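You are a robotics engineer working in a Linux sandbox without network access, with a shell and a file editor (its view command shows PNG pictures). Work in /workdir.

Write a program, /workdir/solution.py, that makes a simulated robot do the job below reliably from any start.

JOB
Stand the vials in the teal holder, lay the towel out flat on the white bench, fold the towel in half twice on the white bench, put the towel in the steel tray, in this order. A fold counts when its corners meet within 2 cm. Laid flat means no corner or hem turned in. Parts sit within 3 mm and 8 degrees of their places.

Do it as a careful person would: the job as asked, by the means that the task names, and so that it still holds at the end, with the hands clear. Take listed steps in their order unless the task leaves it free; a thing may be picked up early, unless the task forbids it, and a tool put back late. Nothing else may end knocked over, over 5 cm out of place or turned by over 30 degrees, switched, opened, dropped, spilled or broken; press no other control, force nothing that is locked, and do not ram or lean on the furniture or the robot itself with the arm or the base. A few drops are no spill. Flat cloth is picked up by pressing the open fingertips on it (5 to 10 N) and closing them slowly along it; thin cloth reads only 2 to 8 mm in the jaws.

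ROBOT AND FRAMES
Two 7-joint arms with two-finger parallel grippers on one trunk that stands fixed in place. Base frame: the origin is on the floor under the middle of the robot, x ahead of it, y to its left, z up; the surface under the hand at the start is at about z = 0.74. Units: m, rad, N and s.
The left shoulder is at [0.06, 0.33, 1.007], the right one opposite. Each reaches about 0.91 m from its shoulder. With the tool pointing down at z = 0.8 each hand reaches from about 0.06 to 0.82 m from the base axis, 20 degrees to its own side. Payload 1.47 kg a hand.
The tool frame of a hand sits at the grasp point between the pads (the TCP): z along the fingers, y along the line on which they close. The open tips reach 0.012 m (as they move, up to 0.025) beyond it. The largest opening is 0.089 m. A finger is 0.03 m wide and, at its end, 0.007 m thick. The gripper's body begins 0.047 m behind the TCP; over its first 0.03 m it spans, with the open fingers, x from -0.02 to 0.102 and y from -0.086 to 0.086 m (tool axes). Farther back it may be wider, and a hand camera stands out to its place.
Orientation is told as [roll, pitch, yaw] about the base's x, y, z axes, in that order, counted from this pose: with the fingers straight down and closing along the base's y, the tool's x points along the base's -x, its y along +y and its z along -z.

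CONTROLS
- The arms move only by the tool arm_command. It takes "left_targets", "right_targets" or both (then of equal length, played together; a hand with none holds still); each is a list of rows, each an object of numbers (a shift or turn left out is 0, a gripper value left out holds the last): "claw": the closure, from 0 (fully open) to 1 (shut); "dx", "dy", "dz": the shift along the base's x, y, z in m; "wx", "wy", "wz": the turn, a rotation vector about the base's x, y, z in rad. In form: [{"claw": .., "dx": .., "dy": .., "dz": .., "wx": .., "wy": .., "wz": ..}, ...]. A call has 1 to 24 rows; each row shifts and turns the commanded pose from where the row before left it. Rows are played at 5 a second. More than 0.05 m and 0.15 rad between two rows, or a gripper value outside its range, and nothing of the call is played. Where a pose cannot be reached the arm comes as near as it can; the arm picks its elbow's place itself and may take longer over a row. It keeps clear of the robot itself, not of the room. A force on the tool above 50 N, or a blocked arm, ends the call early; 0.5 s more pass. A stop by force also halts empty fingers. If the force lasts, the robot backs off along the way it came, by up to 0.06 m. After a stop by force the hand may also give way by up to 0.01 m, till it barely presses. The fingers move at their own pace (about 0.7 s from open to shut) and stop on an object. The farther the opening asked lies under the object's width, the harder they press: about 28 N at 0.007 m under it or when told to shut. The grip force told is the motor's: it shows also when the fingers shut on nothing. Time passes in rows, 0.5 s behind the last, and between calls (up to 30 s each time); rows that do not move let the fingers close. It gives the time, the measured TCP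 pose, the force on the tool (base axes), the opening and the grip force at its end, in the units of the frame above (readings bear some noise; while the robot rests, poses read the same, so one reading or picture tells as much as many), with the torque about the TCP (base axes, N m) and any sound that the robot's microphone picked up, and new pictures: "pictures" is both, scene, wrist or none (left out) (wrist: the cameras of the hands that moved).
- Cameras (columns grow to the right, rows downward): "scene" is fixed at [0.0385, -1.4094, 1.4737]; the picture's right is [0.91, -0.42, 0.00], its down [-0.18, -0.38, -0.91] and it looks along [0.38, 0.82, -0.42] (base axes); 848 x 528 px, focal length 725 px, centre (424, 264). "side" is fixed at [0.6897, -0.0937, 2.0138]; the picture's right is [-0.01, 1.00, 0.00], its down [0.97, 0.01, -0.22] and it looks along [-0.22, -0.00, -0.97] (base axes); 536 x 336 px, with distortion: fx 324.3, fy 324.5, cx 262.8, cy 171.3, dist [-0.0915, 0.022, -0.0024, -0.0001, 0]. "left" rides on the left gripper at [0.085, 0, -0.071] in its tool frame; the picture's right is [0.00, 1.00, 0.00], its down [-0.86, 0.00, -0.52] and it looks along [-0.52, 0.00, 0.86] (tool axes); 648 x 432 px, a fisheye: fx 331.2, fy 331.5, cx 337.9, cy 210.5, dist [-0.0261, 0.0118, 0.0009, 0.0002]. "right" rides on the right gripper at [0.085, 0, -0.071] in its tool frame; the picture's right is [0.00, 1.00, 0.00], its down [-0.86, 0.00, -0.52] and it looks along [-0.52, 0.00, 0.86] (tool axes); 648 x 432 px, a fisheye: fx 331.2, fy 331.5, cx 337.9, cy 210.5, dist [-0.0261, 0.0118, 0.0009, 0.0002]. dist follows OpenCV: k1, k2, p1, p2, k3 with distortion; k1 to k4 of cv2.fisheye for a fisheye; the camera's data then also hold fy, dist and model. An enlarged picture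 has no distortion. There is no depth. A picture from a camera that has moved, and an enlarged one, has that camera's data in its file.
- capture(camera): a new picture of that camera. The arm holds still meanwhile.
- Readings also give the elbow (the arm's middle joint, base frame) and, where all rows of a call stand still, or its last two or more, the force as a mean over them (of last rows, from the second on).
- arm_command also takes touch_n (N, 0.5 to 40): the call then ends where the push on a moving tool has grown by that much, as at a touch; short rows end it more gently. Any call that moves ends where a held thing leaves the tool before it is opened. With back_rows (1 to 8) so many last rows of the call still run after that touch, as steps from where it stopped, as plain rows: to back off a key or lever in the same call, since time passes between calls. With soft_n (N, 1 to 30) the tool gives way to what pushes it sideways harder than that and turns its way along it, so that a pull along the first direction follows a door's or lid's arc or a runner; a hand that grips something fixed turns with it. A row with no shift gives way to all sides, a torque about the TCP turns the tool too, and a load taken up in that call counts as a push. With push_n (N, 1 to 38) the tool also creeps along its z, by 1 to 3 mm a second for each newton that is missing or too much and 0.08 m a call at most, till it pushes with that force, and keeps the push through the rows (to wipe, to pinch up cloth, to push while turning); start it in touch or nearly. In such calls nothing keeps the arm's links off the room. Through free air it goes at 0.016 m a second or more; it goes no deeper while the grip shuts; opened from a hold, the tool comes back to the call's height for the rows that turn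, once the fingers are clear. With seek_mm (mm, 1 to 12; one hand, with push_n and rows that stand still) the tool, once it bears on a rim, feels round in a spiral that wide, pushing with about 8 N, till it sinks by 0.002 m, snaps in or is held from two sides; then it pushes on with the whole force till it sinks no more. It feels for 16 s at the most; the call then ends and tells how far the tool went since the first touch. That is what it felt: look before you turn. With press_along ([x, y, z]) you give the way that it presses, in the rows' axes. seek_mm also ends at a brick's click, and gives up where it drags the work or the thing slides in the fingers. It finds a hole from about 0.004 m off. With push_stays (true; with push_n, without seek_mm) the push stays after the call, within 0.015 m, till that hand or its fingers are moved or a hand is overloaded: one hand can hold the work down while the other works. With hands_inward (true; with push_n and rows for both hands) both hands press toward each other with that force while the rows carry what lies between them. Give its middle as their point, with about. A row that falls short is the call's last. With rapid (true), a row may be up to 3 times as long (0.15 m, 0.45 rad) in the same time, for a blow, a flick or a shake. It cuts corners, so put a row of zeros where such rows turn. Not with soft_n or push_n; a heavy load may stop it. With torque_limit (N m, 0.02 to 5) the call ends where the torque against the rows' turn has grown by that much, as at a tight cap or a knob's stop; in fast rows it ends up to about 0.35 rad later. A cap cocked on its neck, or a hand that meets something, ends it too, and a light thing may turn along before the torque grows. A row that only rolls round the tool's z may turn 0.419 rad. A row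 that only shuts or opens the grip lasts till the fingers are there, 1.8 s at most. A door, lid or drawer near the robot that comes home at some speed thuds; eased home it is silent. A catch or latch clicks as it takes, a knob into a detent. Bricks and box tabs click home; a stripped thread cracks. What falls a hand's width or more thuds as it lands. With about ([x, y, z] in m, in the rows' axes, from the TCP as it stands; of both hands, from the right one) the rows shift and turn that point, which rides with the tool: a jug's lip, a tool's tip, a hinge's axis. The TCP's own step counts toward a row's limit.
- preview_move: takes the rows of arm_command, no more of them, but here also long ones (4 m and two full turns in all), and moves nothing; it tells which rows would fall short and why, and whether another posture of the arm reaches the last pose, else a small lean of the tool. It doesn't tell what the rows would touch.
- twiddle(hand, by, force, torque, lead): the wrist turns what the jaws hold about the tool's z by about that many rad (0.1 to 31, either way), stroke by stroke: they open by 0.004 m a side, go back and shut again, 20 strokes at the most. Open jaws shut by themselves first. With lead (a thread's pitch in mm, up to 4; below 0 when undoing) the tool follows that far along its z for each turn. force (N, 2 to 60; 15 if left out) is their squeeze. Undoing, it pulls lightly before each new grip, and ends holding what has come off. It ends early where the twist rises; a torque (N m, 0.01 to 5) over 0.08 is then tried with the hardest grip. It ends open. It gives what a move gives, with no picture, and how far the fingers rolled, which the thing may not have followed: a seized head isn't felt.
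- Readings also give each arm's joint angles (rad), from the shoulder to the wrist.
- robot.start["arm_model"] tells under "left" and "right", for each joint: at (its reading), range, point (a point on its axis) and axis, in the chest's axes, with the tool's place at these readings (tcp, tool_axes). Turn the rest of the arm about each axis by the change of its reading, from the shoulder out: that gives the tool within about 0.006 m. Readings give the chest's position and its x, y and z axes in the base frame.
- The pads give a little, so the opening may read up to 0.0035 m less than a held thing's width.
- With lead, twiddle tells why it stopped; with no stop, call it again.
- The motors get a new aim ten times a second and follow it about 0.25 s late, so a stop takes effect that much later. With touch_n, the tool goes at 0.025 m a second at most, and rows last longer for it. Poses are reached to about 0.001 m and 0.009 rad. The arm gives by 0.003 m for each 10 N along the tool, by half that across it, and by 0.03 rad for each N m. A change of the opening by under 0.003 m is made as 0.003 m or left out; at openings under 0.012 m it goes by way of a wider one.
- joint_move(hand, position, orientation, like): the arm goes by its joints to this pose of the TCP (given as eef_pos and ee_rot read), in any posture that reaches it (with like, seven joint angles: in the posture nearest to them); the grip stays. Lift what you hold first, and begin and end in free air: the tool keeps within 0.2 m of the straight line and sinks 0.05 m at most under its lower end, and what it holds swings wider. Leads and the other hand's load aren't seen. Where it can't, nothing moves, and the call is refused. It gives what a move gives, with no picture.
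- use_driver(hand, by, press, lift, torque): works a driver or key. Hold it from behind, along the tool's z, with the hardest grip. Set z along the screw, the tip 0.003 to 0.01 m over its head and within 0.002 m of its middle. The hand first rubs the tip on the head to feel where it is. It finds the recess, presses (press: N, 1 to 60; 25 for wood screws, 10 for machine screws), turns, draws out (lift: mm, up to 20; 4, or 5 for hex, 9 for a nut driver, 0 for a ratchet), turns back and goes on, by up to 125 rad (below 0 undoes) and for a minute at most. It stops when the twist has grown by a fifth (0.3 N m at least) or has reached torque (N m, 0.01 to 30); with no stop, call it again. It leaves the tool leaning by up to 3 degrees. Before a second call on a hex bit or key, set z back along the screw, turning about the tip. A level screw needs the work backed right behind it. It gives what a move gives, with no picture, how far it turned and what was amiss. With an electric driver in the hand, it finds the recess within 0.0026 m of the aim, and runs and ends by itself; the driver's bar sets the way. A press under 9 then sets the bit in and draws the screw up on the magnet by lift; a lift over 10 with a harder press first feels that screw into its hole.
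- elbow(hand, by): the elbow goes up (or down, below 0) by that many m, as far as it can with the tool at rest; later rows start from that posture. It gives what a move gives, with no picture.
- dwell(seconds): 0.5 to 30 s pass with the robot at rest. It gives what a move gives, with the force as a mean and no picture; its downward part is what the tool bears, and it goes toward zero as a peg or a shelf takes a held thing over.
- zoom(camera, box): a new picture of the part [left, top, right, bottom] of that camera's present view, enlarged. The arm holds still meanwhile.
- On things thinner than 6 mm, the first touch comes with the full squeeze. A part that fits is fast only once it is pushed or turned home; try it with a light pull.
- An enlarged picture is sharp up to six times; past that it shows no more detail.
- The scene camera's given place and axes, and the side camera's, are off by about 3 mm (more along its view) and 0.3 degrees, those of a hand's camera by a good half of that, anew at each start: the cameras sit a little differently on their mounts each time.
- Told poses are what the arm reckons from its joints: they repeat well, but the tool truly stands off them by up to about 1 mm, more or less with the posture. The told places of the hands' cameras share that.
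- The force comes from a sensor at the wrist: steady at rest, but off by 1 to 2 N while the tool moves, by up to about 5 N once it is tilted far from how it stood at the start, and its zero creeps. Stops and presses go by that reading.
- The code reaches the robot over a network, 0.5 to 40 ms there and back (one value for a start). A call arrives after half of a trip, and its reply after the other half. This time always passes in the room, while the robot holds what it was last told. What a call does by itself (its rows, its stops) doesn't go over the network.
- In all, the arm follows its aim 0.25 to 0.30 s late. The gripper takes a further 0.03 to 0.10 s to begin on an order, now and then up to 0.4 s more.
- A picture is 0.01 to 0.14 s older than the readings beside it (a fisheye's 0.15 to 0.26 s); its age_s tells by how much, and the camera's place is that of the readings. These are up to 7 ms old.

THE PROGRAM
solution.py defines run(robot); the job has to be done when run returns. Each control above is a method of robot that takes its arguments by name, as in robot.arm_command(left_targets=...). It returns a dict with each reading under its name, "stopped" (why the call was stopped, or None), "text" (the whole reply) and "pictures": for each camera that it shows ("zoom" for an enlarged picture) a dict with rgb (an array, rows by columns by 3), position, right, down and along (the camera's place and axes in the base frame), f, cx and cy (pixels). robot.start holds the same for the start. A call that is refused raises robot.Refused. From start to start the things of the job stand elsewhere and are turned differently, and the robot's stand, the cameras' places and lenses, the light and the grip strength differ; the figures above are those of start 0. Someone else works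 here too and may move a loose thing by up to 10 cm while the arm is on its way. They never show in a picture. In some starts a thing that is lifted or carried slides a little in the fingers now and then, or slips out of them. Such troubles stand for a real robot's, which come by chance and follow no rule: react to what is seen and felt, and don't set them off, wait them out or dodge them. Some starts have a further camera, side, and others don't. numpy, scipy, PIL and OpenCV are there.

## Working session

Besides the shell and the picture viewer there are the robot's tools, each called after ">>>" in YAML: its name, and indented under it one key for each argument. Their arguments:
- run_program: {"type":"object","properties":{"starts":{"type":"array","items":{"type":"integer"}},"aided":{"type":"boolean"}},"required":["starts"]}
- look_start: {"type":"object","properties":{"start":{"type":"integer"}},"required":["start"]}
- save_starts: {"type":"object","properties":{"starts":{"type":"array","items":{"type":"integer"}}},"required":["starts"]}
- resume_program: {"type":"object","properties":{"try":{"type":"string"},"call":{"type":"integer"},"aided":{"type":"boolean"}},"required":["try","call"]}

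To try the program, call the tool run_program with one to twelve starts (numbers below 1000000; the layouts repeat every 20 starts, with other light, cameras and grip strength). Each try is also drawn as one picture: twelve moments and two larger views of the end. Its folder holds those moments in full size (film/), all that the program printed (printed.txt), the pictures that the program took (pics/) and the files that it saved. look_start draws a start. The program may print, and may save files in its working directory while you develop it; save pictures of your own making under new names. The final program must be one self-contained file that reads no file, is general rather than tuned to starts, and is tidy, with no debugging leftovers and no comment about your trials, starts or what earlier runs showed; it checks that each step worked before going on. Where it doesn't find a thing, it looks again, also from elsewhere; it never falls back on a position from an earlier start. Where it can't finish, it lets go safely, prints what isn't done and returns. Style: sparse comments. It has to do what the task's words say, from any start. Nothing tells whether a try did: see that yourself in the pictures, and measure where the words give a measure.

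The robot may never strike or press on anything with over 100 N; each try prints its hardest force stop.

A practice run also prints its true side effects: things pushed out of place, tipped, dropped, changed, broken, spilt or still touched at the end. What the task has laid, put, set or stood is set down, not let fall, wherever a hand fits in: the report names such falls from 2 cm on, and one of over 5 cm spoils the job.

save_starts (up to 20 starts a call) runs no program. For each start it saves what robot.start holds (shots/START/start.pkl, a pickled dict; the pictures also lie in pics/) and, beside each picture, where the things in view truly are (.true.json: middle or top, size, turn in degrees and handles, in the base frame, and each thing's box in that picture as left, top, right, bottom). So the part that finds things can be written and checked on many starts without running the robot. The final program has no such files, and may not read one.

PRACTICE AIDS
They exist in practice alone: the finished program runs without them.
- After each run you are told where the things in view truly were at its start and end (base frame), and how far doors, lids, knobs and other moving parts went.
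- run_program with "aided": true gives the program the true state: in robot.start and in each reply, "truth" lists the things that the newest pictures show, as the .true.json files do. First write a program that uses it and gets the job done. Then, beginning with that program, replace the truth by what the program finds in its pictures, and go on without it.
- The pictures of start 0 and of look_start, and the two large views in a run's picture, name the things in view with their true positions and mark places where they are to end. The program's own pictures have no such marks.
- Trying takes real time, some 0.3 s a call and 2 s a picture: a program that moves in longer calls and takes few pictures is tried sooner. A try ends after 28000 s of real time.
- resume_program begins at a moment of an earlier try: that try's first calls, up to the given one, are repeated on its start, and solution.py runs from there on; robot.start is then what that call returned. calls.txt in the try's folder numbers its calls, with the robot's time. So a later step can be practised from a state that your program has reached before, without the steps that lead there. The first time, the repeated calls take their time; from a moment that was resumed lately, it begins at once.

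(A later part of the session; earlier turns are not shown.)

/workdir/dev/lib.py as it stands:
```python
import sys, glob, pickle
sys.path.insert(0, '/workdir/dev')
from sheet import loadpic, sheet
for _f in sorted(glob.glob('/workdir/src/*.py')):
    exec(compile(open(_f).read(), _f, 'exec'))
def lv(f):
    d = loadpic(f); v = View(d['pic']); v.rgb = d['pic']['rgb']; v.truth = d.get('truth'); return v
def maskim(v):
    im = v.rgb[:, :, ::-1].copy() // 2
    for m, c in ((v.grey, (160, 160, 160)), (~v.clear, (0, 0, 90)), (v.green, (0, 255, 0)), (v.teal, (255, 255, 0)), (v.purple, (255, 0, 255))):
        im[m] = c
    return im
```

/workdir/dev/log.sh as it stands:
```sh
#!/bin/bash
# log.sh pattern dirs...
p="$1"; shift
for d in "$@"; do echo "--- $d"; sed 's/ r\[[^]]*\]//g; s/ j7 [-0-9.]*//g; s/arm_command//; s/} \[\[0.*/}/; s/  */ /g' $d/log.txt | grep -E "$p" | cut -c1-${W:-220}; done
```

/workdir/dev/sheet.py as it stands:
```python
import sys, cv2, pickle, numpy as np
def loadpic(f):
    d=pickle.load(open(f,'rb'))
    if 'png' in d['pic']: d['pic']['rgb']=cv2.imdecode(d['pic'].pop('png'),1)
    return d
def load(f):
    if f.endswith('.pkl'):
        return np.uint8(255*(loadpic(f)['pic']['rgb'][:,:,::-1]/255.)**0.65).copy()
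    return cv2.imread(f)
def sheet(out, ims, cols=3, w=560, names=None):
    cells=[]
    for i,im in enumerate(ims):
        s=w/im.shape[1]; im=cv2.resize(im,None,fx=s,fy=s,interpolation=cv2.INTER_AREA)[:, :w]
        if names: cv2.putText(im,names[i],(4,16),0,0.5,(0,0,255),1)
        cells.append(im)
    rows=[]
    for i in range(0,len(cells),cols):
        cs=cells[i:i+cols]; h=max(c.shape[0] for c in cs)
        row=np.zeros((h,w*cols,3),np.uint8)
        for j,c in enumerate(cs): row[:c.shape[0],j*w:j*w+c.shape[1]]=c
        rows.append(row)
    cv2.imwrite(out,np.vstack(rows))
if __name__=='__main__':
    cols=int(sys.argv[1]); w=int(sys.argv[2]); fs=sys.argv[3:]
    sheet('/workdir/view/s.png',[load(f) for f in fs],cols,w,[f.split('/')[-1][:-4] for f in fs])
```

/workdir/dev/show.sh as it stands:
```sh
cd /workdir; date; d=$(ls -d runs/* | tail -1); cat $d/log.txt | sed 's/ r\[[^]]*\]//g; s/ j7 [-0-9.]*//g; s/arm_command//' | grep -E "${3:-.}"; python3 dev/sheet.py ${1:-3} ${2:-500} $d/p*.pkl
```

```bash
cd /workdir; python3 dev/sum.py runs/027_start*[0-9]; SKIP=2 MAX=4 PACK=1 COLS=8 python3 dev/story.py runs/027_start*[0-9]
```

```text
160: V3 lean 0.4 0.23/m8 |spread w2.0,2.4 0.48/m33 lost@41 w2.4,0.0 0.49/m107 w2.9,1.5 0.96/m10 stroke 0.97/m7 stroke 0.96/m5 stroke 0.96/m2 stroke 0.95/m4 w2.0,2.0 0.96/m10 stroke 0.95/m5 stroke 0.95/m5 stroke 0.95/m1 stroke 0.95/m4 |once w2.9,2.9 0.49/m7/D6 |again w4.8,5.3 0.26/m8/D14 |stow w4.0,5.3 0.26/m6/D22 DONE 1295s
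161: V1 lean 0.6 0.23/m10 |spread w1.9,1.9 0.54/m164 w2.9,2.9 0.91/m37 stroke 0.94/m3 stroke 0.96/m2 stroke 0.95/m1 stroke 0.97/m4 |once w2.9,2.9 0.51/m4/D8 |again w2.6,2.6 0.46/m4/D8 w3.2,3.2 0.44/m5/D10 FAILED the towel did not come  840s
162: V3 lean 0.4 0.22/m12 |spread w2.4,2.4 0.56/m68 w2.0,0.0 0.55/m98 w2.8,2.0 0.96/m8 stroke 0.94/m6 stroke 0.95/m5 stroke 0.93/m3 stroke 0.94/m3 lost@115 w2.8,0.0 0.94/m5 stroke 0.92/m2 stroke 0.93/m5 stroke 0.92/m3 stroke 0.93/m6 |once w2.4,2.8 0.48/m7/D8 |again w11.2,3.6 0.24/m9/D103 |stow w2.0,2.8 0.24/m20/D157 DONE 1253s
164: V3 lean 0.4 0.23/m11 |spread w3.1,3.7 0.47/m72 0.47/m36 lost@41 w2.5,0.0 0.48/m81 lost@59 w2.8,0.0 0.49/m76 w2.5,1.9 0.97/m8 stroke 0.95/m6 stroke 0.96/m3 stroke 0.95/m3 stroke 0.96/m3 |once w2.8,2.8 0.49/m5/D8 |again w3.7,4.7 0.26/m8/D13 |stow w4.0,4.7 0.26/m5/D15 DONE 1316s
165: V2 lean 0.4 0.23/m10 |spread w2.0,2.0 0.52/m25 lost@39 w0.0,0.8 0.52/m37 lost@56 w0.8,1.5 0.32/m99 0.32/m15 w2.7,3.2 0.25/m23 FAILED the towel did not come  667s
166: V2 lean 0.4 0.23/m9 |spread w2.9,2.3 0.60/m40 lost@42 w0.0,0.0 0.62/m52 lost@60 w0.0,1.7 0.62/m50 lost@77 w0.0,0.0 0.63/m53 FAILED the towel did not come  430s
167: V1 lean 0.4 0.22/m13 |spread w8.4,1.9 0.48/m116 w3.7,1.9 0.93/m16 stroke 0.94/m3 stroke 0.95/m3 stroke 0.94/m4 stroke 0.95/m3 w1.5,2.5 lost@97 0.23/m63 w10.9,1.5 lost@126 0.31/m23 FAILED the towel did not come  926s
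171: V2 lean 0.6 0.24/m20 |spread w2.0,1.6 0.54/m62 0.55/m75 lost@43 w1.6,0.0 0.56/m72 lost@61 w0.0,2.0 0.57/m77 lost@79 w0.0,0.0 0.58/m69 FAILED the towel did not come  415s
175: V3 lean 0.4 0.24/m17 |spread w2.9,1.9 0.53/m72 0.53/m109 unseen 0.53/m100 lost@55 w3.1,0.0 0.54/m139 w2.4,1.9 0.97/m7 stroke 0.91/m7 stroke F@97 0.95/m5 stroke 0.93/m6 stroke 0.96/m4 |once w2.4,2.9 0.50/m5/D8 |again unseen 0.50/m6/D8 unseen 0.50/m5/D8 unseen 0.50/m7/D8 unseen 0.50/m6/D8 FAILED the towel did not come  825s
179: V1 lean 0.4 0.24/m19 |spread w2.7,2.7 0.48/m77 0.47/m72 w2.7,2.7 0.91/m12 stroke 0.92/m8 stroke 0.92/m28 stroke 0.91/m13 stroke F@88 0.90/m19 w2.7,1.2 0.27/m70 lost@132 w2.7,0.0 0.27/m74 FAILED the towel did not come  890s
184: V2 lean 0.6 0.22/m8 |spread w3.2,1.0 0.55/m61 0.56/m103 lost@45 w2.1,0.0 0.57/m102 lost@62 w0.0,1.0 0.58/m101 lost@80 w0.0,0.0 0.58/m90 FAILED the towel did not come  441s
188: V3 lean 0.6 0.23/m8 |spread w2.8,2.5 0.52/m53 w4.5,1.7 0.97/m7 stroke 0.99/m6 stroke 0.92/m15 stroke 0.97/m4 stroke F@83 0.91/m11 w2.5,2.0 0.97/m9 stroke 0.98/m7 stroke 0.97/m5 |once w2.8,2.8 0.51/m11/D6 |again w2.5,2.8 0.46/m9/D7 w3.1,5.3 0.42/m8/D10 FAILED the towel did not come  999s
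```

View /workdir/view/s.png

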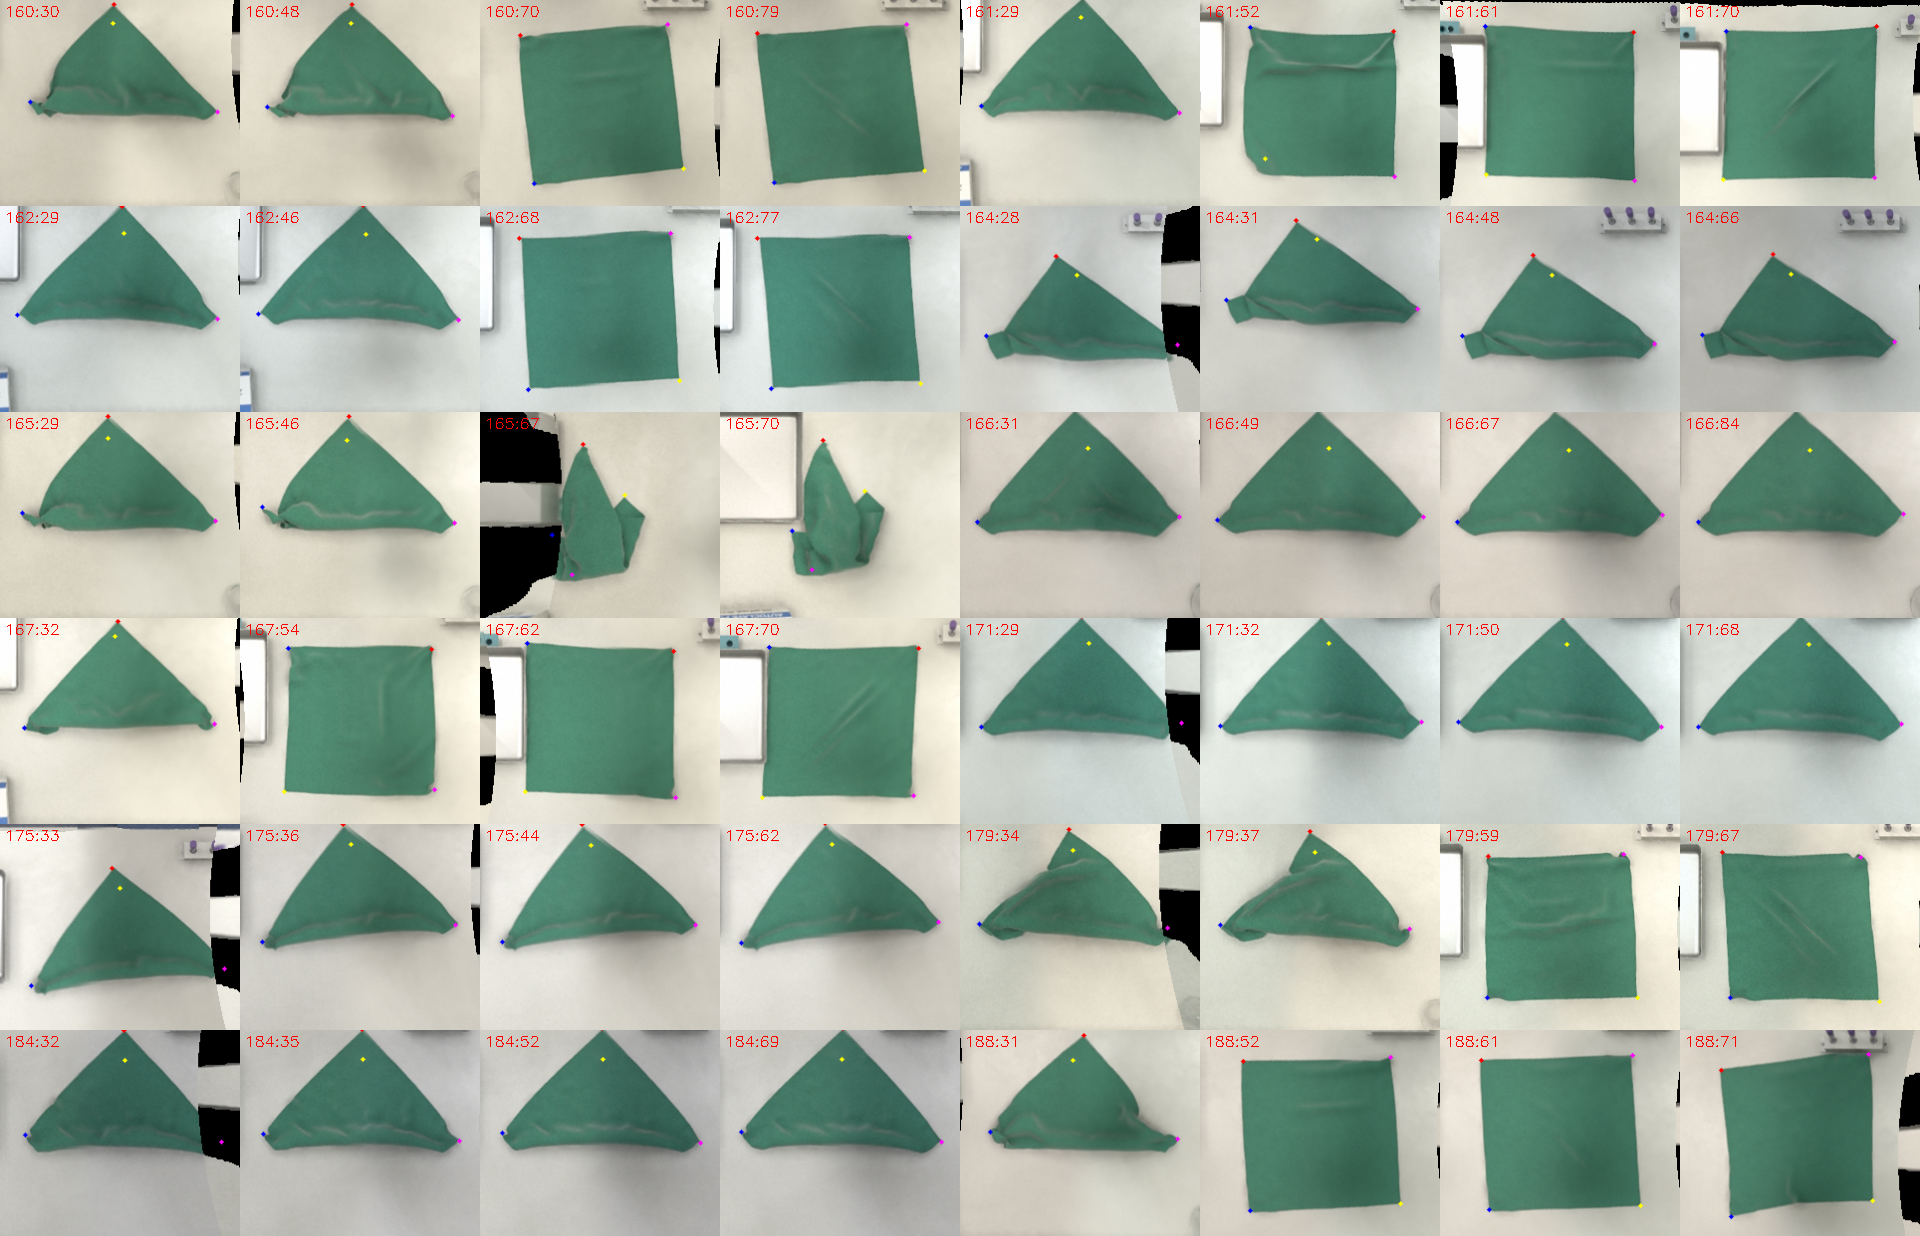

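```bash
cd /workdir; f=""; for s in 160 164 161 188 162 175; do d=runs/027_start$s; for n in $(awk '/peek lying/{print $4}' $d/log.txt); do f="$f $d/p$(printf %03d $n)_zoom.pkl"; done; done; python3 dev/sheet.py 4 480 $f; W=200 dev/log.sh '^(9[4-8]) |middle' runs/027_start175;  W=200 dev/log.sh '^(8[6-9]) ' runs/027_start179; W=200 dev/log.sh '^(8[2-4]|6[2-7]) ' runs/027_start188; for s in 160 161; do awk '/== fold_again/{p=1} /widths/{if(p)exit} p' runs/027_start$s/log.txt | sed 's/ j7 [-0-9.]*//g; s/arm_command//; s/} \[\[0.*/}/' | cut -c1-230; done
```

```text
--- runs/027_start175
94 3s t=151.5 L n1 [0.4867,0.1186,0.7657] F[-0.2,0.5,2.3] w0.0000 R n1 [0.7052,-0.1193,0.767] F[-0.1,-0.4,2.0] w0.0000 
95 4s t=152.3 L n1 [0.4869,0.1185,0.7656] F[-0.8,0.7,4.2] w0.0000 R n1 [0.7053,-0.1193,0.7669] F[-0.6,-0.7,3.5] w0.0000 
96 6s t=153.6 L n4 [0.4685,0.1382,0.7658] F[1.3,-0.9,2.9] w0.0000 R n4 [0.7236,-0.1389,0.7668] F[-1.1,0.9,3.8] w0.0000 
97 11s t=156.5 L n13 [0.4356,0.172,0.7685] F[3.1,-1.6,-2.1] w0.0000 R n13 [0.77,-0.1892,0.7678] F[-0.1,0.0,-0.4] w0.0000 !! stopped in row 12 (left hand): the force on the tool passed its limit at 62 
98 4s t=158.2 L n3 [0.4346,0.172,0.8596] F[0.5,0.3,-0.2] w0.0000 R n3 [0.7682,-0.1903,0.8593] F[0.2,-0.5,0.0] w0.0000 
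 # middle [-0.006500000000000002, 0.009999999999999995] -0.006000000000000002
 # middle [-0.009500000000000001, 0.003999999999999997] 0.0014999999999999944
 # middle [0.0010000000000000009, -0.0025000000000000022] -0.0030000000000000027
 # middle [-0.0005000000000000004, None] 0.0010000000000000009
 # middle [-0.0030000000000000027, 0.0024999999999999953] -0.0020000000000000018
 # middle [-0.0005000000000000004, None] 0.0005000000000000004
 # middle [-0.0030000000000000027, 0.001999999999999995] -0.0015000000000000013
 # middle [0.0005000000000000004, None] 0.0005000000000000004
 # middle [-0.003500000000000003, 0.0029999999999999957] -0.0020000000000000018
 # middle [-0.0005000000000000004, None] 0.0
--- runs/027_start179
86 3s t=146.3 L n1 [0.3636,0.2389,0.7656] F[-0.7,0.6,4.9] w0.0000 R n1 [0.6077,0.0226,0.7648] F[-0.6,-0.6,2.8] w0.0000 
87 7s t=147.7 L n4 [0.3448,0.2562,0.7657] F[1.9,-0.9,3.5] w0.0000 R n4 [0.627,0.0057,0.7648] F[-1.7,1.2,2.8] w0.0000 
88 15s t=150.6 L n13 [0.3226,0.2948,0.7892] F[3.5,-2.8,1.5] w0.0000 R n13 [0.6807,-0.042,0.7664] F[-0.7,-0.5,0.8] w0.0000 !! stopped in row 12 (left hand): the force on the tool passed its limit at 62
89 6s t=152.6 L n3 [0.3223,0.296,0.8589] F[0.2,0.1,0.0] w0.0000 R n3 [0.6815,-0.0436,0.8598] F[-0.3,-0.2,0.4] w0.0000 
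--- runs/027_start188
62 5s t=107.4 L n12 [0.3838,0.1381,0.7661] F[0.2,0.6,0.7] w0.0000 R n12 [0.649,-0.1039,0.7663] F[0.1,0.2,0.9] w0.0000 
63 4s t=108.2 L n1 [0.384,0.138,0.7657] F[0.2,0.7,2.1] w0.0000 R n1 [0.6492,-0.1038,0.7661] F[-0.7,-0.1,3.3] w0.0000 
64 3s t=108.9 L n1 [0.3843,0.1378,0.7656] F[-0.8,1.2,5.5] w0.0000 R n1 [0.6492,-0.1038,0.7661] F[-0.8,0.0,3.3] w0.0000 
65 3s t=109.7 L n1 [0.3843,0.1378,0.7656] F[-0.4,1.0,3.4] w0.0000 R n1 [0.6492,-0.1038,0.7661] F[-0.6,-0.2,3.4] w0.0000 
66 4s t=110.7 L n2 [0.3766,0.1444,0.7656] F[1.0,-0.5,3.1] w0.0000 R n2 [0.6556,-0.1097,0.7662] F[-1.0,1.1,3.4] w0.0000 
67 12s t=113.8 L n13 [0.317,0.1988,0.7793] F[0.3,0.4,0.7] w0.0000 R n13 [0.7148,-0.1644,0.7792] F[0.0,0.0,0.0] w0.0000 
82 5s t=134.8 L n3 [0.3239,0.1876,0.7656] F[1.0,-1.0,4.8] w0.0000 R n3 [0.6078,-0.0575,0.7662] F[-0.8,0.9,2.7] w0.0000 
83 15s t=137.9 L n13 [0.291,0.2261,0.7771] F[4.4,2.6,0.4] w0.0000 R n13 [0.6633,-0.1053,0.767] F[0.0,-0.2,-0.1] w0.0000 !! stopped in row 13 (left hand): the force on the tool passed its limit at 54 N
84 5s t=139.0 L n3 [0.2892,0.2262,0.8597] F[0.5,0.3,0.4] w0.0000 R n3 [0.6638,-0.1054,0.861] F[-0.2,-0.2,0.1] w0.0000 
  # == fold_again
183  2s t=296.0 L n9 [0.4919,0.0671,0.847] r[-0.0,0.0,-1.54] F[-0.5,0.6,0.6] w0.0460 R n9 [0.4975,-0.0825,0.8458] r[-0.01,-0.01,1.59] F[-0.1,-0.2,0.2] w0.0455 
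184 capture 1s {'camera': 'left'}
  # middle [-0.0030000000000000027, -0.006000000000000002] 0.0
  # take left [0.4961 0.082 ] [0.4953 0.082 ] 4.74 [ 0. -0.]
185 capture 1s {'camera': 'right'}
  # middle [0.0029999999999999957, 0.005999999999999998] 0.0010000000000000009
  # take right [ 0.5004 -0.096 ] [ 0.4997 -0.097 ] -4.69 [-0.  0.]
186  3s t=297.7 L n5 [0.4968,0.0648,0.7654] r[0.0,-0.0,-1.55] F[-1.3,1.4,5.4] w0.0460 R n5 [0.5007,-0.0813,0.7664] r[0.0,0.0,1.59] F[-0.7,-1.8,6.5] w0.0460 
187  2s t=298.4 L n1 [0.497,0.0648,0.7653] r[0.0,-0.0,-1.55] F[-1.8,1.9,9.6] w0.0464 R n1 [0.5012,-0.0809,0.7662] r[-0.0,0.0,1.59] F[-1.3,-2.1,9.4] w0.0464 
188  4s t=299.6 L n1 [0.4981,0.0635,0.7669] r[0.01,-0.01,-1.55] F[-1.8,0.5,10.4] w0.0293 R n1 [0.5024,-0.0796,0.7679] r[-0.0,-0.01,1.59] F[-0.9,-1.0,11.4] w0.0293 
189  5s t=300.7 L n1 [0.4984,0.0633,0.7671] r[0.01,-0.01,-1.55] F[-1.3,0.3,11.8] w0.0156 R n1 [0.5032,-0.079,0.7682] r[-0.01,-0.0,1.59] F[-0.2,0.5,11.0] w0.0156 
190  21s t=306.2 L n1 [0.4988,0.0633,0.7669] r[0.01,-0.01,-1.55] F[0.0,0.0,9.6] w0.0048 R n1 [0.5042,-0.0791,0.7695] r[-0.01,-0.0,1.6] F[-0.2,-0.1,12.6] w0.0077 
191  5s t=307.4 L n3 [0.4964,0.0657,0.7903] r[0.0,-0.01,-1.55] F[-0.3,0.2,-0.2] w0.0048 R n3 [0.4999,-0.0813,0.7913] r[0.0,0.0,1.6] F[-0.4,-0.2,-0.2] w0.0053 
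  # == fold_again
108  2s t=181.0 L n9 [0.4962,0.1162,0.8457] r[0.0,0.0,-1.57] F[-0.1,0.0,0.0] w0.0461 R n9 [0.4984,-0.0374,0.8464] r[-0.0,0.0,1.57] F[-0.3,0.2,0.0] w0.0461 
109 capture 2s {'camera': 'left'}
  # middle [-0.0010000000000000009, 0.0005000000000000004] 0.0
  # take left [0.4988 0.1301] [0.4992 0.1301] 4.72 [ 0. -0.]
110 capture 1s {'camera': 'right'}
  # middle [0.0029999999999999957, 0.001999999999999995] 0.0
  # take right [ 0.5005 -0.0506] [ 0.5008 -0.0506] -4.7 [-0.  0.]
111  4s t=182.6 L n5 [0.5003,0.113,0.7657] r[-0.0,0.0,-1.55] F[-1.0,0.4,4.4] w0.0461 R n5 [0.5012,-0.0342,0.7657] r[-0.01,-0.0,1.58] F[-1.6,-0.5,6.2] w0.0464 
112  4s t=183.4 L n1 [0.5007,0.1129,0.7653] r[-0.0,0.0,-1.55] F[-1.8,1.1,9.5] w0.0467 R n1 [0.5013,-0.0342,0.7656] r[-0.01,-0.0,1.58] F[-1.8,-0.8,9.0] w0.0464 
113  6s t=184.6 L n1 [0.5025,0.1122,0.767] r[0.0,0.0,-1.55] F[-0.8,0.7,11.6] w0.0259 R n1 [0.5019,-0.0332,0.7672] r[-0.01,-0.01,1.58] F[-1.7,0.3,10.7] w0.0291 
114  8s t=185.7 L n1 [0.5029,0.1117,0.7672] r[0.0,-0.01,-1.55] F[0.0,-0.4,11.9] w0.0144 R n1 [0.5027,-0.0326,0.7674] r[-0.01,-0.01,1.58] F[-1.7,0.1,11.0] w0.0115 
115  34s t=191.3 L n1 [0.5025,0.1115,0.7669] r[0.0,-0.0,-1.56] F[-0.6,-0.3,11.6] w0.0051 R n1 [0.5024,-0.0325,0.767] r[-0.01,-0.01,1.58] F[-0.5,1.0,8.3] w0.0032 
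116  8s t=192.4 L n3 [0.4994,0.1137,0.7908] r[-0.0,-0.0,-1.56] F[0.0,-0.4,0.1] w0.0026 R n3 [0.5004,-0.0355,0.7908] r[-0.0,-0.0,1.58] F[0.0,0.4,-0.3] w0.0026 
```

View /workdir/view/s.png

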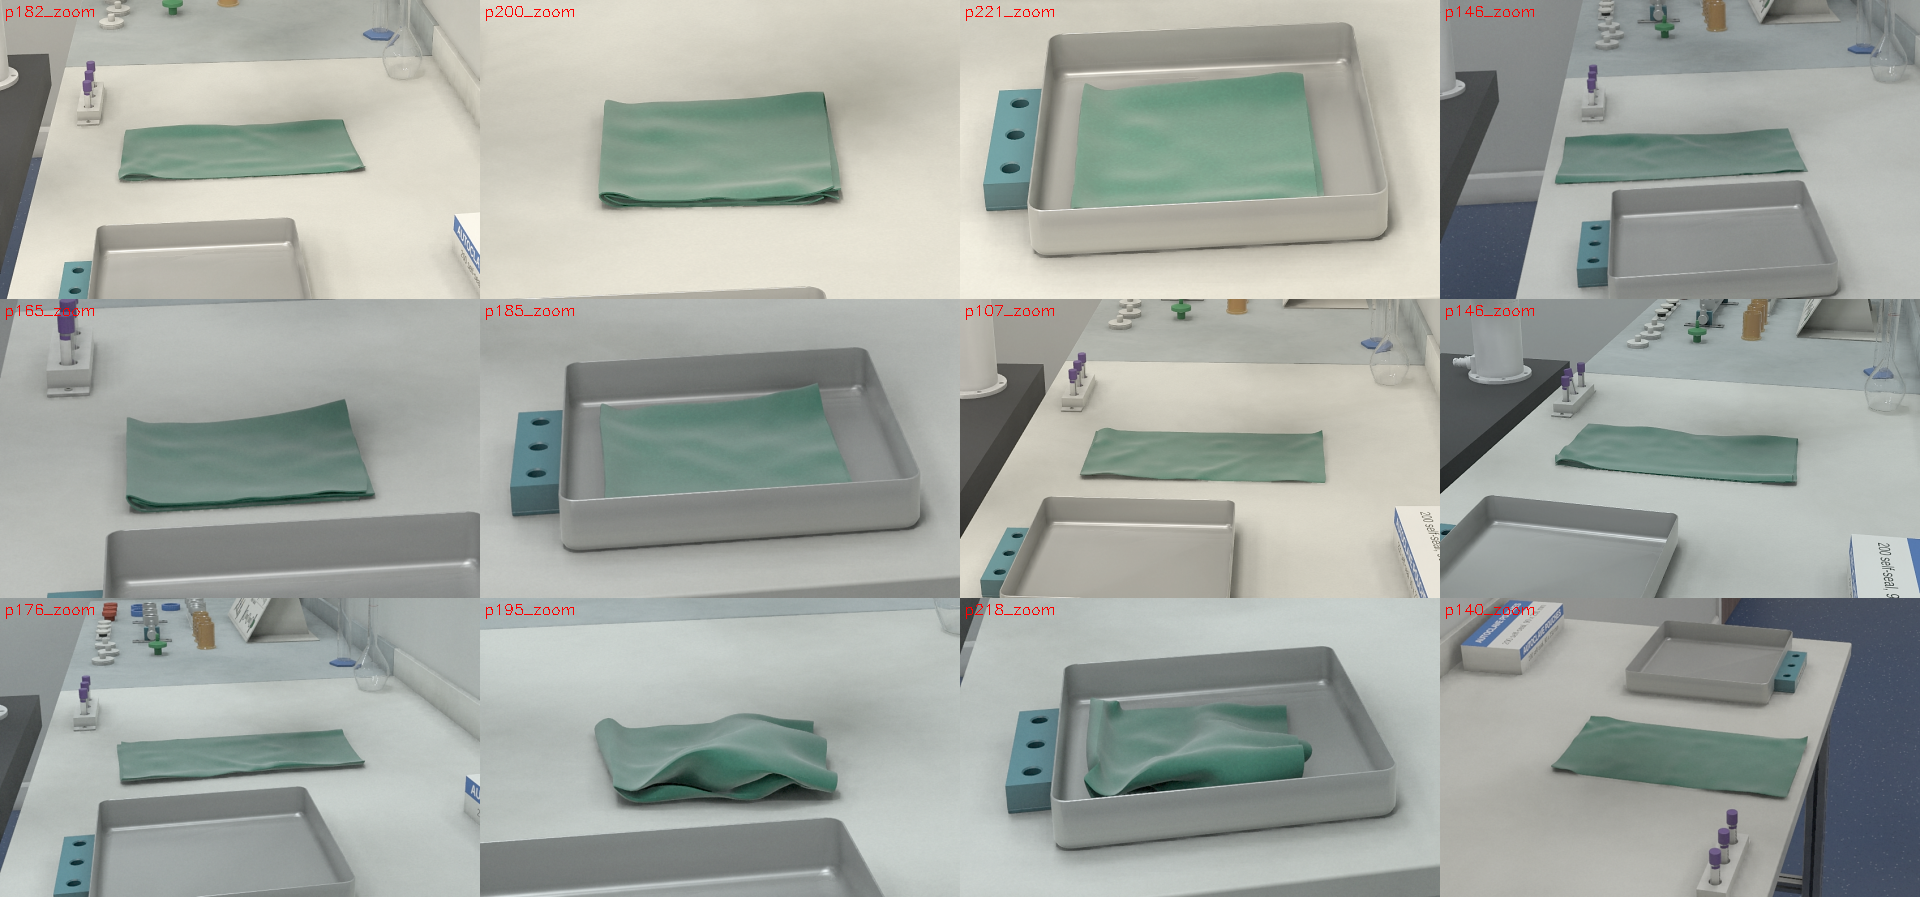

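```bash
cd /workdir; for s in 160 164 162; do echo "-- $s"; awk '/== fold_once/{p=1} p&&/TRUE|widths|==/' runs/027_start$s/log.txt | uniq -f4| cut -c1-190; done; grep -h apart runs/027*/log.txt | awk '{print $3}' | cut -c1-5| sort | tr '\n' ' '; for s in 160 162 164 175 188; do grep -B1 -m1 'NOTE stroke' runs/027_start$s/log.txt | head -1| cut -c1-190;  grep -B2 -m1 'NOTE stroke' runs/027_start$s/log.txt | head -1| cut -c1-130; done;  awk '/== stow/{p=1} /widths/{if(p)exit} p' runs/027_start160/log.txt | sed 's/ j7 [-0-9.]*//g; s/arm_command//; s/} \[\[0.*/}/' | cut -c1-230
```

```text
-- 160
  # == fold_once
  #   TRUE n175 open 0.10 top 0.945 [[0.324, -0.016, 0.767], [0.321, -0.015, 0.768], [0.673, -0.017, 0.769], [0.678, -0.01, 0.772]] d [3, 9, 349, 352, 354, 357]
  #   TRUE n181 open 0.50 top 0.753 [[0.324, -0.092, 0.746], [0.32, -0.092, 0.745], [0.675, -0.089, 0.751], [0.68, -0.087, 0.748]] d [4, 6, 351, 355, 356, 360]
  # == fold_again
  #   TRUE n193 open 0.06 top 0.945 [[0.473, -0.088, 0.765], [0.474, -0.088, 0.771], [0.509, -0.094, 0.772], [0.501, -0.085, 0.762]] d [6, 16, 28, 29, 36, 37]
  #   TRUE n199 open 0.26 top 0.756 [[0.585, -0.093, 0.744], [0.573, -0.093, 0.746], [0.581, -0.094, 0.755], [0.586, -0.091, 0.751]] d [7, 7, 12, 12, 12, 14]
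  # == stow
  #   TRUE n213 open 0.05 top 0.997 [[0.411, -0.498, 0.808], [0.41, -0.495, 0.814], [0.44, -0.5, 0.816], [0.431, -0.491, 0.807]] d [7, 16, 21, 22, 30, 30]
  #   TRUE n220 open 0.26 top 0.760 [[0.505, -0.509, 0.746], [0.489, -0.507, 0.748], [0.505, -0.511, 0.758], [0.51, -0.504, 0.753]] d [10, 10, 12, 16, 19, 22]
-- 164
  # == fold_once
  #   TRUE n138 open 0.09 top 0.945 [[0.672, -0.066, 0.769], [0.677, -0.058, 0.768], [0.32, -0.078, 0.766], [0.319, -0.078, 0.77]] d [4, 9, 352, 353, 358, 359]
  #   TRUE n145 open 0.50 top 0.754 [[0.673, -0.163, 0.744], [0.68, -0.163, 0.741], [0.322, -0.162, 0.741], [0.318, -0.16, 0.742]] d [5, 8, 351, 355, 358, 362]
  # == fold_again
  #   TRUE n157 open 0.05 top 0.944 [[0.506, -0.16, 0.771], [0.498, -0.159, 0.762], [0.494, -0.159, 0.763], [0.492, -0.158, 0.765]] d [3, 4, 7, 12, 14, 15]
  #   TRUE n164 open 0.27 top 0.761 [[0.587, -0.159, 0.747], [0.593, -0.158, 0.744], [0.592, -0.156, 0.742], [0.581, -0.16, 0.741]] d [3, 7, 8, 9, 12, 13]
  # == stow
  #   TRUE n177 open 0.05 top 0.998 [[0.535, -0.491, 0.818], [0.531, -0.489, 0.808], [0.525, -0.491, 0.808], [0.523, -0.49, 0.811]] d [4, 6, 9, 11, 14, 14]
  #   TRUE n184 open 0.26 top 0.766 [[0.606, -0.505, 0.751], [0.613, -0.501, 0.748], [0.607, -0.5, 0.746], [0.598, -0.501, 0.745]] d [6, 7, 9, 9, 11, 15]
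-- 162
  # == fold_once
  #   TRUE n169 open 0.08 top 0.945 [[0.324, 0.052, 0.767], [0.316, 0.041, 0.769], [0.673, 0.027, 0.77], [0.677, 0.03, 0.77]] d [5, 14, 350, 354, 357, 361]
  #   TRUE n175 open 0.51 top 0.753 [[0.322, 0.131, 0.746], [0.315, 0.129, 0.742], [0.673, 0.13, 0.742], [0.68, 0.132, 0.743]] d [7, 8, 351, 358, 358, 365]
  # == fold_again
  #   TRUE n187 open 0.10 top 0.945 [[0.492, 0.137, 0.782], [0.464, 0.066, 0.741], [0.524, 0.034, 0.743], [0.514, 0.118, 0.766]] d [33, 68, 76, 87, 88, 115]
  #   TRUE n194 open 0.26 top 0.781 [[0.54, 0.127, 0.741], [0.524, 0.068, 0.741], [0.571, 0.029, 0.741], [0.591, 0.114, 0.741]] d [53, 61, 61, 81, 87, 103]
  # == stow
  #   TRUE n207 open 0.11 top 0.988 [[0.396, -0.214, 0.822], [0.408, -0.345, 0.752], [0.411, -0.369, 0.749], [0.427, -0.234, 0.814]] d [24, 38, 129, 149, 151, 172]
  #   TRUE n210 open 0.11 top 0.987 [[0.413, -0.225, 0.82], [0.417, -0.346, 0.754], [0.421, -0.372, 0.749], [0.442, -0.243, 0.814]] d [27, 35, 122, 138, 146, 163]
  #   TRUE n217 open 0.25 top 0.790 [[0.451, -0.235, 0.745], [0.432, -0.304, 0.746], [0.441, -0.391, 0.753], [0.499, -0.246, 0.745]] d [49, 72, 88, 89, 156, 157]
0.220 0.308 0.314 0.314 0.321 0.322 0.325 0.325 0.331 0.332 0.332 0.338 0.365 0.426 0.426 0.428 0.428 0.428 0.428 0.428 0.429 0.429 0.431 0.431 0.432 0.432   #   TRUE n70 open 0.97 top 0.757 [[0.339, -0.171, 0.741], [0.686, -0.138, 0.741], [0.651, 0.213, 0.741], [0.314, 0.174, 0.743]] d [339, 346, 349, 353, 486, 495]
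  # cloth share 0.963 whole 1 ragged 0.005 sides [0.356 0.353 0.358 0.344] missing [0.01  0.008 0.005 0.003] quad [[0.309, 0.175],
  #   TRUE n68 open 0.99 top 0.754 [[0.335, -0.13, 0.743], [0.69, -0.109, 0.741], [0.669, 0.247, 0.741], [0.323, 0.225, 0.742]] d [347, 355, 356, 357, 496, 504]
  # cloth share 0.964 whole 1 ragged 0.004 sides [0.35  0.351 0.352 0.354] missing [0.001 0.008 0.    0.005] quad [[0.661, 0.246],
  #   TRUE n88 open 0.98 top 0.751 [[0.335, -0.251, 0.746], [0.684, -0.242, 0.741], [0.668, 0.111, 0.741], [0.322, 0.1, 0.741]] d [346, 349, 351, 353, 492, 498]
  # cloth share 0.970 whole 1 ragged 0.002 sides [0.35  0.356 0.351 0.355] missing [0.001 0.008 0.003 0.003] quad [[0.664, 0.113],
  #   TRUE n83 open 0.98 top 0.751 [[0.379, 0.133, 0.751], [0.364, -0.213, 0.747], [0.712, -0.239, 0.741], [0.731, 0.111, 0.741]] d [346, 349, 351, 353, 490, 499]
  # cloth share 0.971 whole 1 ragged 0.006 sides [0.346 0.359 0.353 0.356] missing [0.007 0.006 0.005 0.006] quad [[0.372, -0.216]
  #   TRUE n52 open 0.98 top 0.754 [[0.337, -0.172, 0.741], [0.688, -0.157, 0.741], [0.672, 0.196, 0.741], [0.328, 0.172, 0.741]] d [344, 345, 351, 353, 488, 498]
  # cloth share 0.975 whole 1 ragged 0.003 sides [0.358 0.36  0.361 0.339] missing [0.003 0.007 0.007 0.003] quad [[0.335, 0.176],
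  # == stow
201  2s t=327.1 L n9 [0.4102,0.078,0.8485] r[0.13,0.01,-1.61] F[-0.4,0.3,0.6] w0.0343 R n9 [0.4035,-0.0746,0.8485] r[-0.13,0.01,1.53] F[-0.1,-0.3,0.0] w0.0343 
202 capture 1s {'camera': 'left'}
  # take left [0.4124 0.0904] [0.4153 0.0893] 4.68 [ 0.1399 -0.0052]
203 capture 1s {'camera': 'right'}
  # take right [ 0.4057 -0.0885] [ 0.4092 -0.0876] -4.75 [ 0.1399 -0.0052]
204  3s t=328.8 L n5 [0.4154,0.0734,0.7676] r[0.14,0.0,-1.61] F[-0.7,1.0,3.9] w0.0343 R n5 [0.4106,-0.0711,0.7679] r[-0.14,0.0,1.53] F[-1.1,-1.2,4.5] w0.0343 
205  4s t=329.6 L n1 [0.4156,0.0734,0.7675] r[0.14,0.0,-1.61] F[-2.0,3.2,8.7] w0.0348 R n1 [0.4108,-0.0711,0.7678] r[-0.14,0.0,1.53] F[-2.1,-1.9,7.8] w0.0348 
206  2s t=330.3 L n1 [0.4156,0.0734,0.7675] r[0.14,0.0,-1.61] F[-1.8,2.9,6.6] w0.0348 R n1 [0.4108,-0.0711,0.7678] r[-0.13,0.0,1.53] F[-2.2,-1.9,7.5] w0.0348 
207  4s t=331.4 L n1 [0.416,0.072,0.767] r[0.14,0.0,-1.61] F[-1.6,1.0,4.8] w0.0209 R n1 [0.4119,-0.0706,0.7681] r[-0.15,-0.0,1.53] F[0.3,-0.2,5.2] w0.0211 
208  4s t=332.4 L n1 [0.4163,0.0724,0.7669] r[0.14,-0.0,-1.61] F[-1.3,0.7,5.0] w0.0117 R n1 [0.4124,-0.0702,0.7688] r[-0.15,-0.01,1.53] F[1.2,-0.3,7.4] w0.0128 
209  10s t=333.7 L n1 [0.4155,0.0718,0.767] r[0.14,0.0,-1.6] F[-1.1,0.7,4.0] w0.0044 R n1 [0.4124,-0.0702,0.7705] r[-0.15,-0.01,1.53] F[-0.5,-0.6,10.0] w0.0068 
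210  11s t=334.8 L n3 [0.4158,0.0726,0.7963] r[0.14,0.0,-1.61] F[-0.8,-0.5,0.1] w0.0040 R n3 [0.4101,-0.0714,0.7948] r[-0.14,-0.0,1.53] F[-0.5,0.6,0.0] w0.0053 
```

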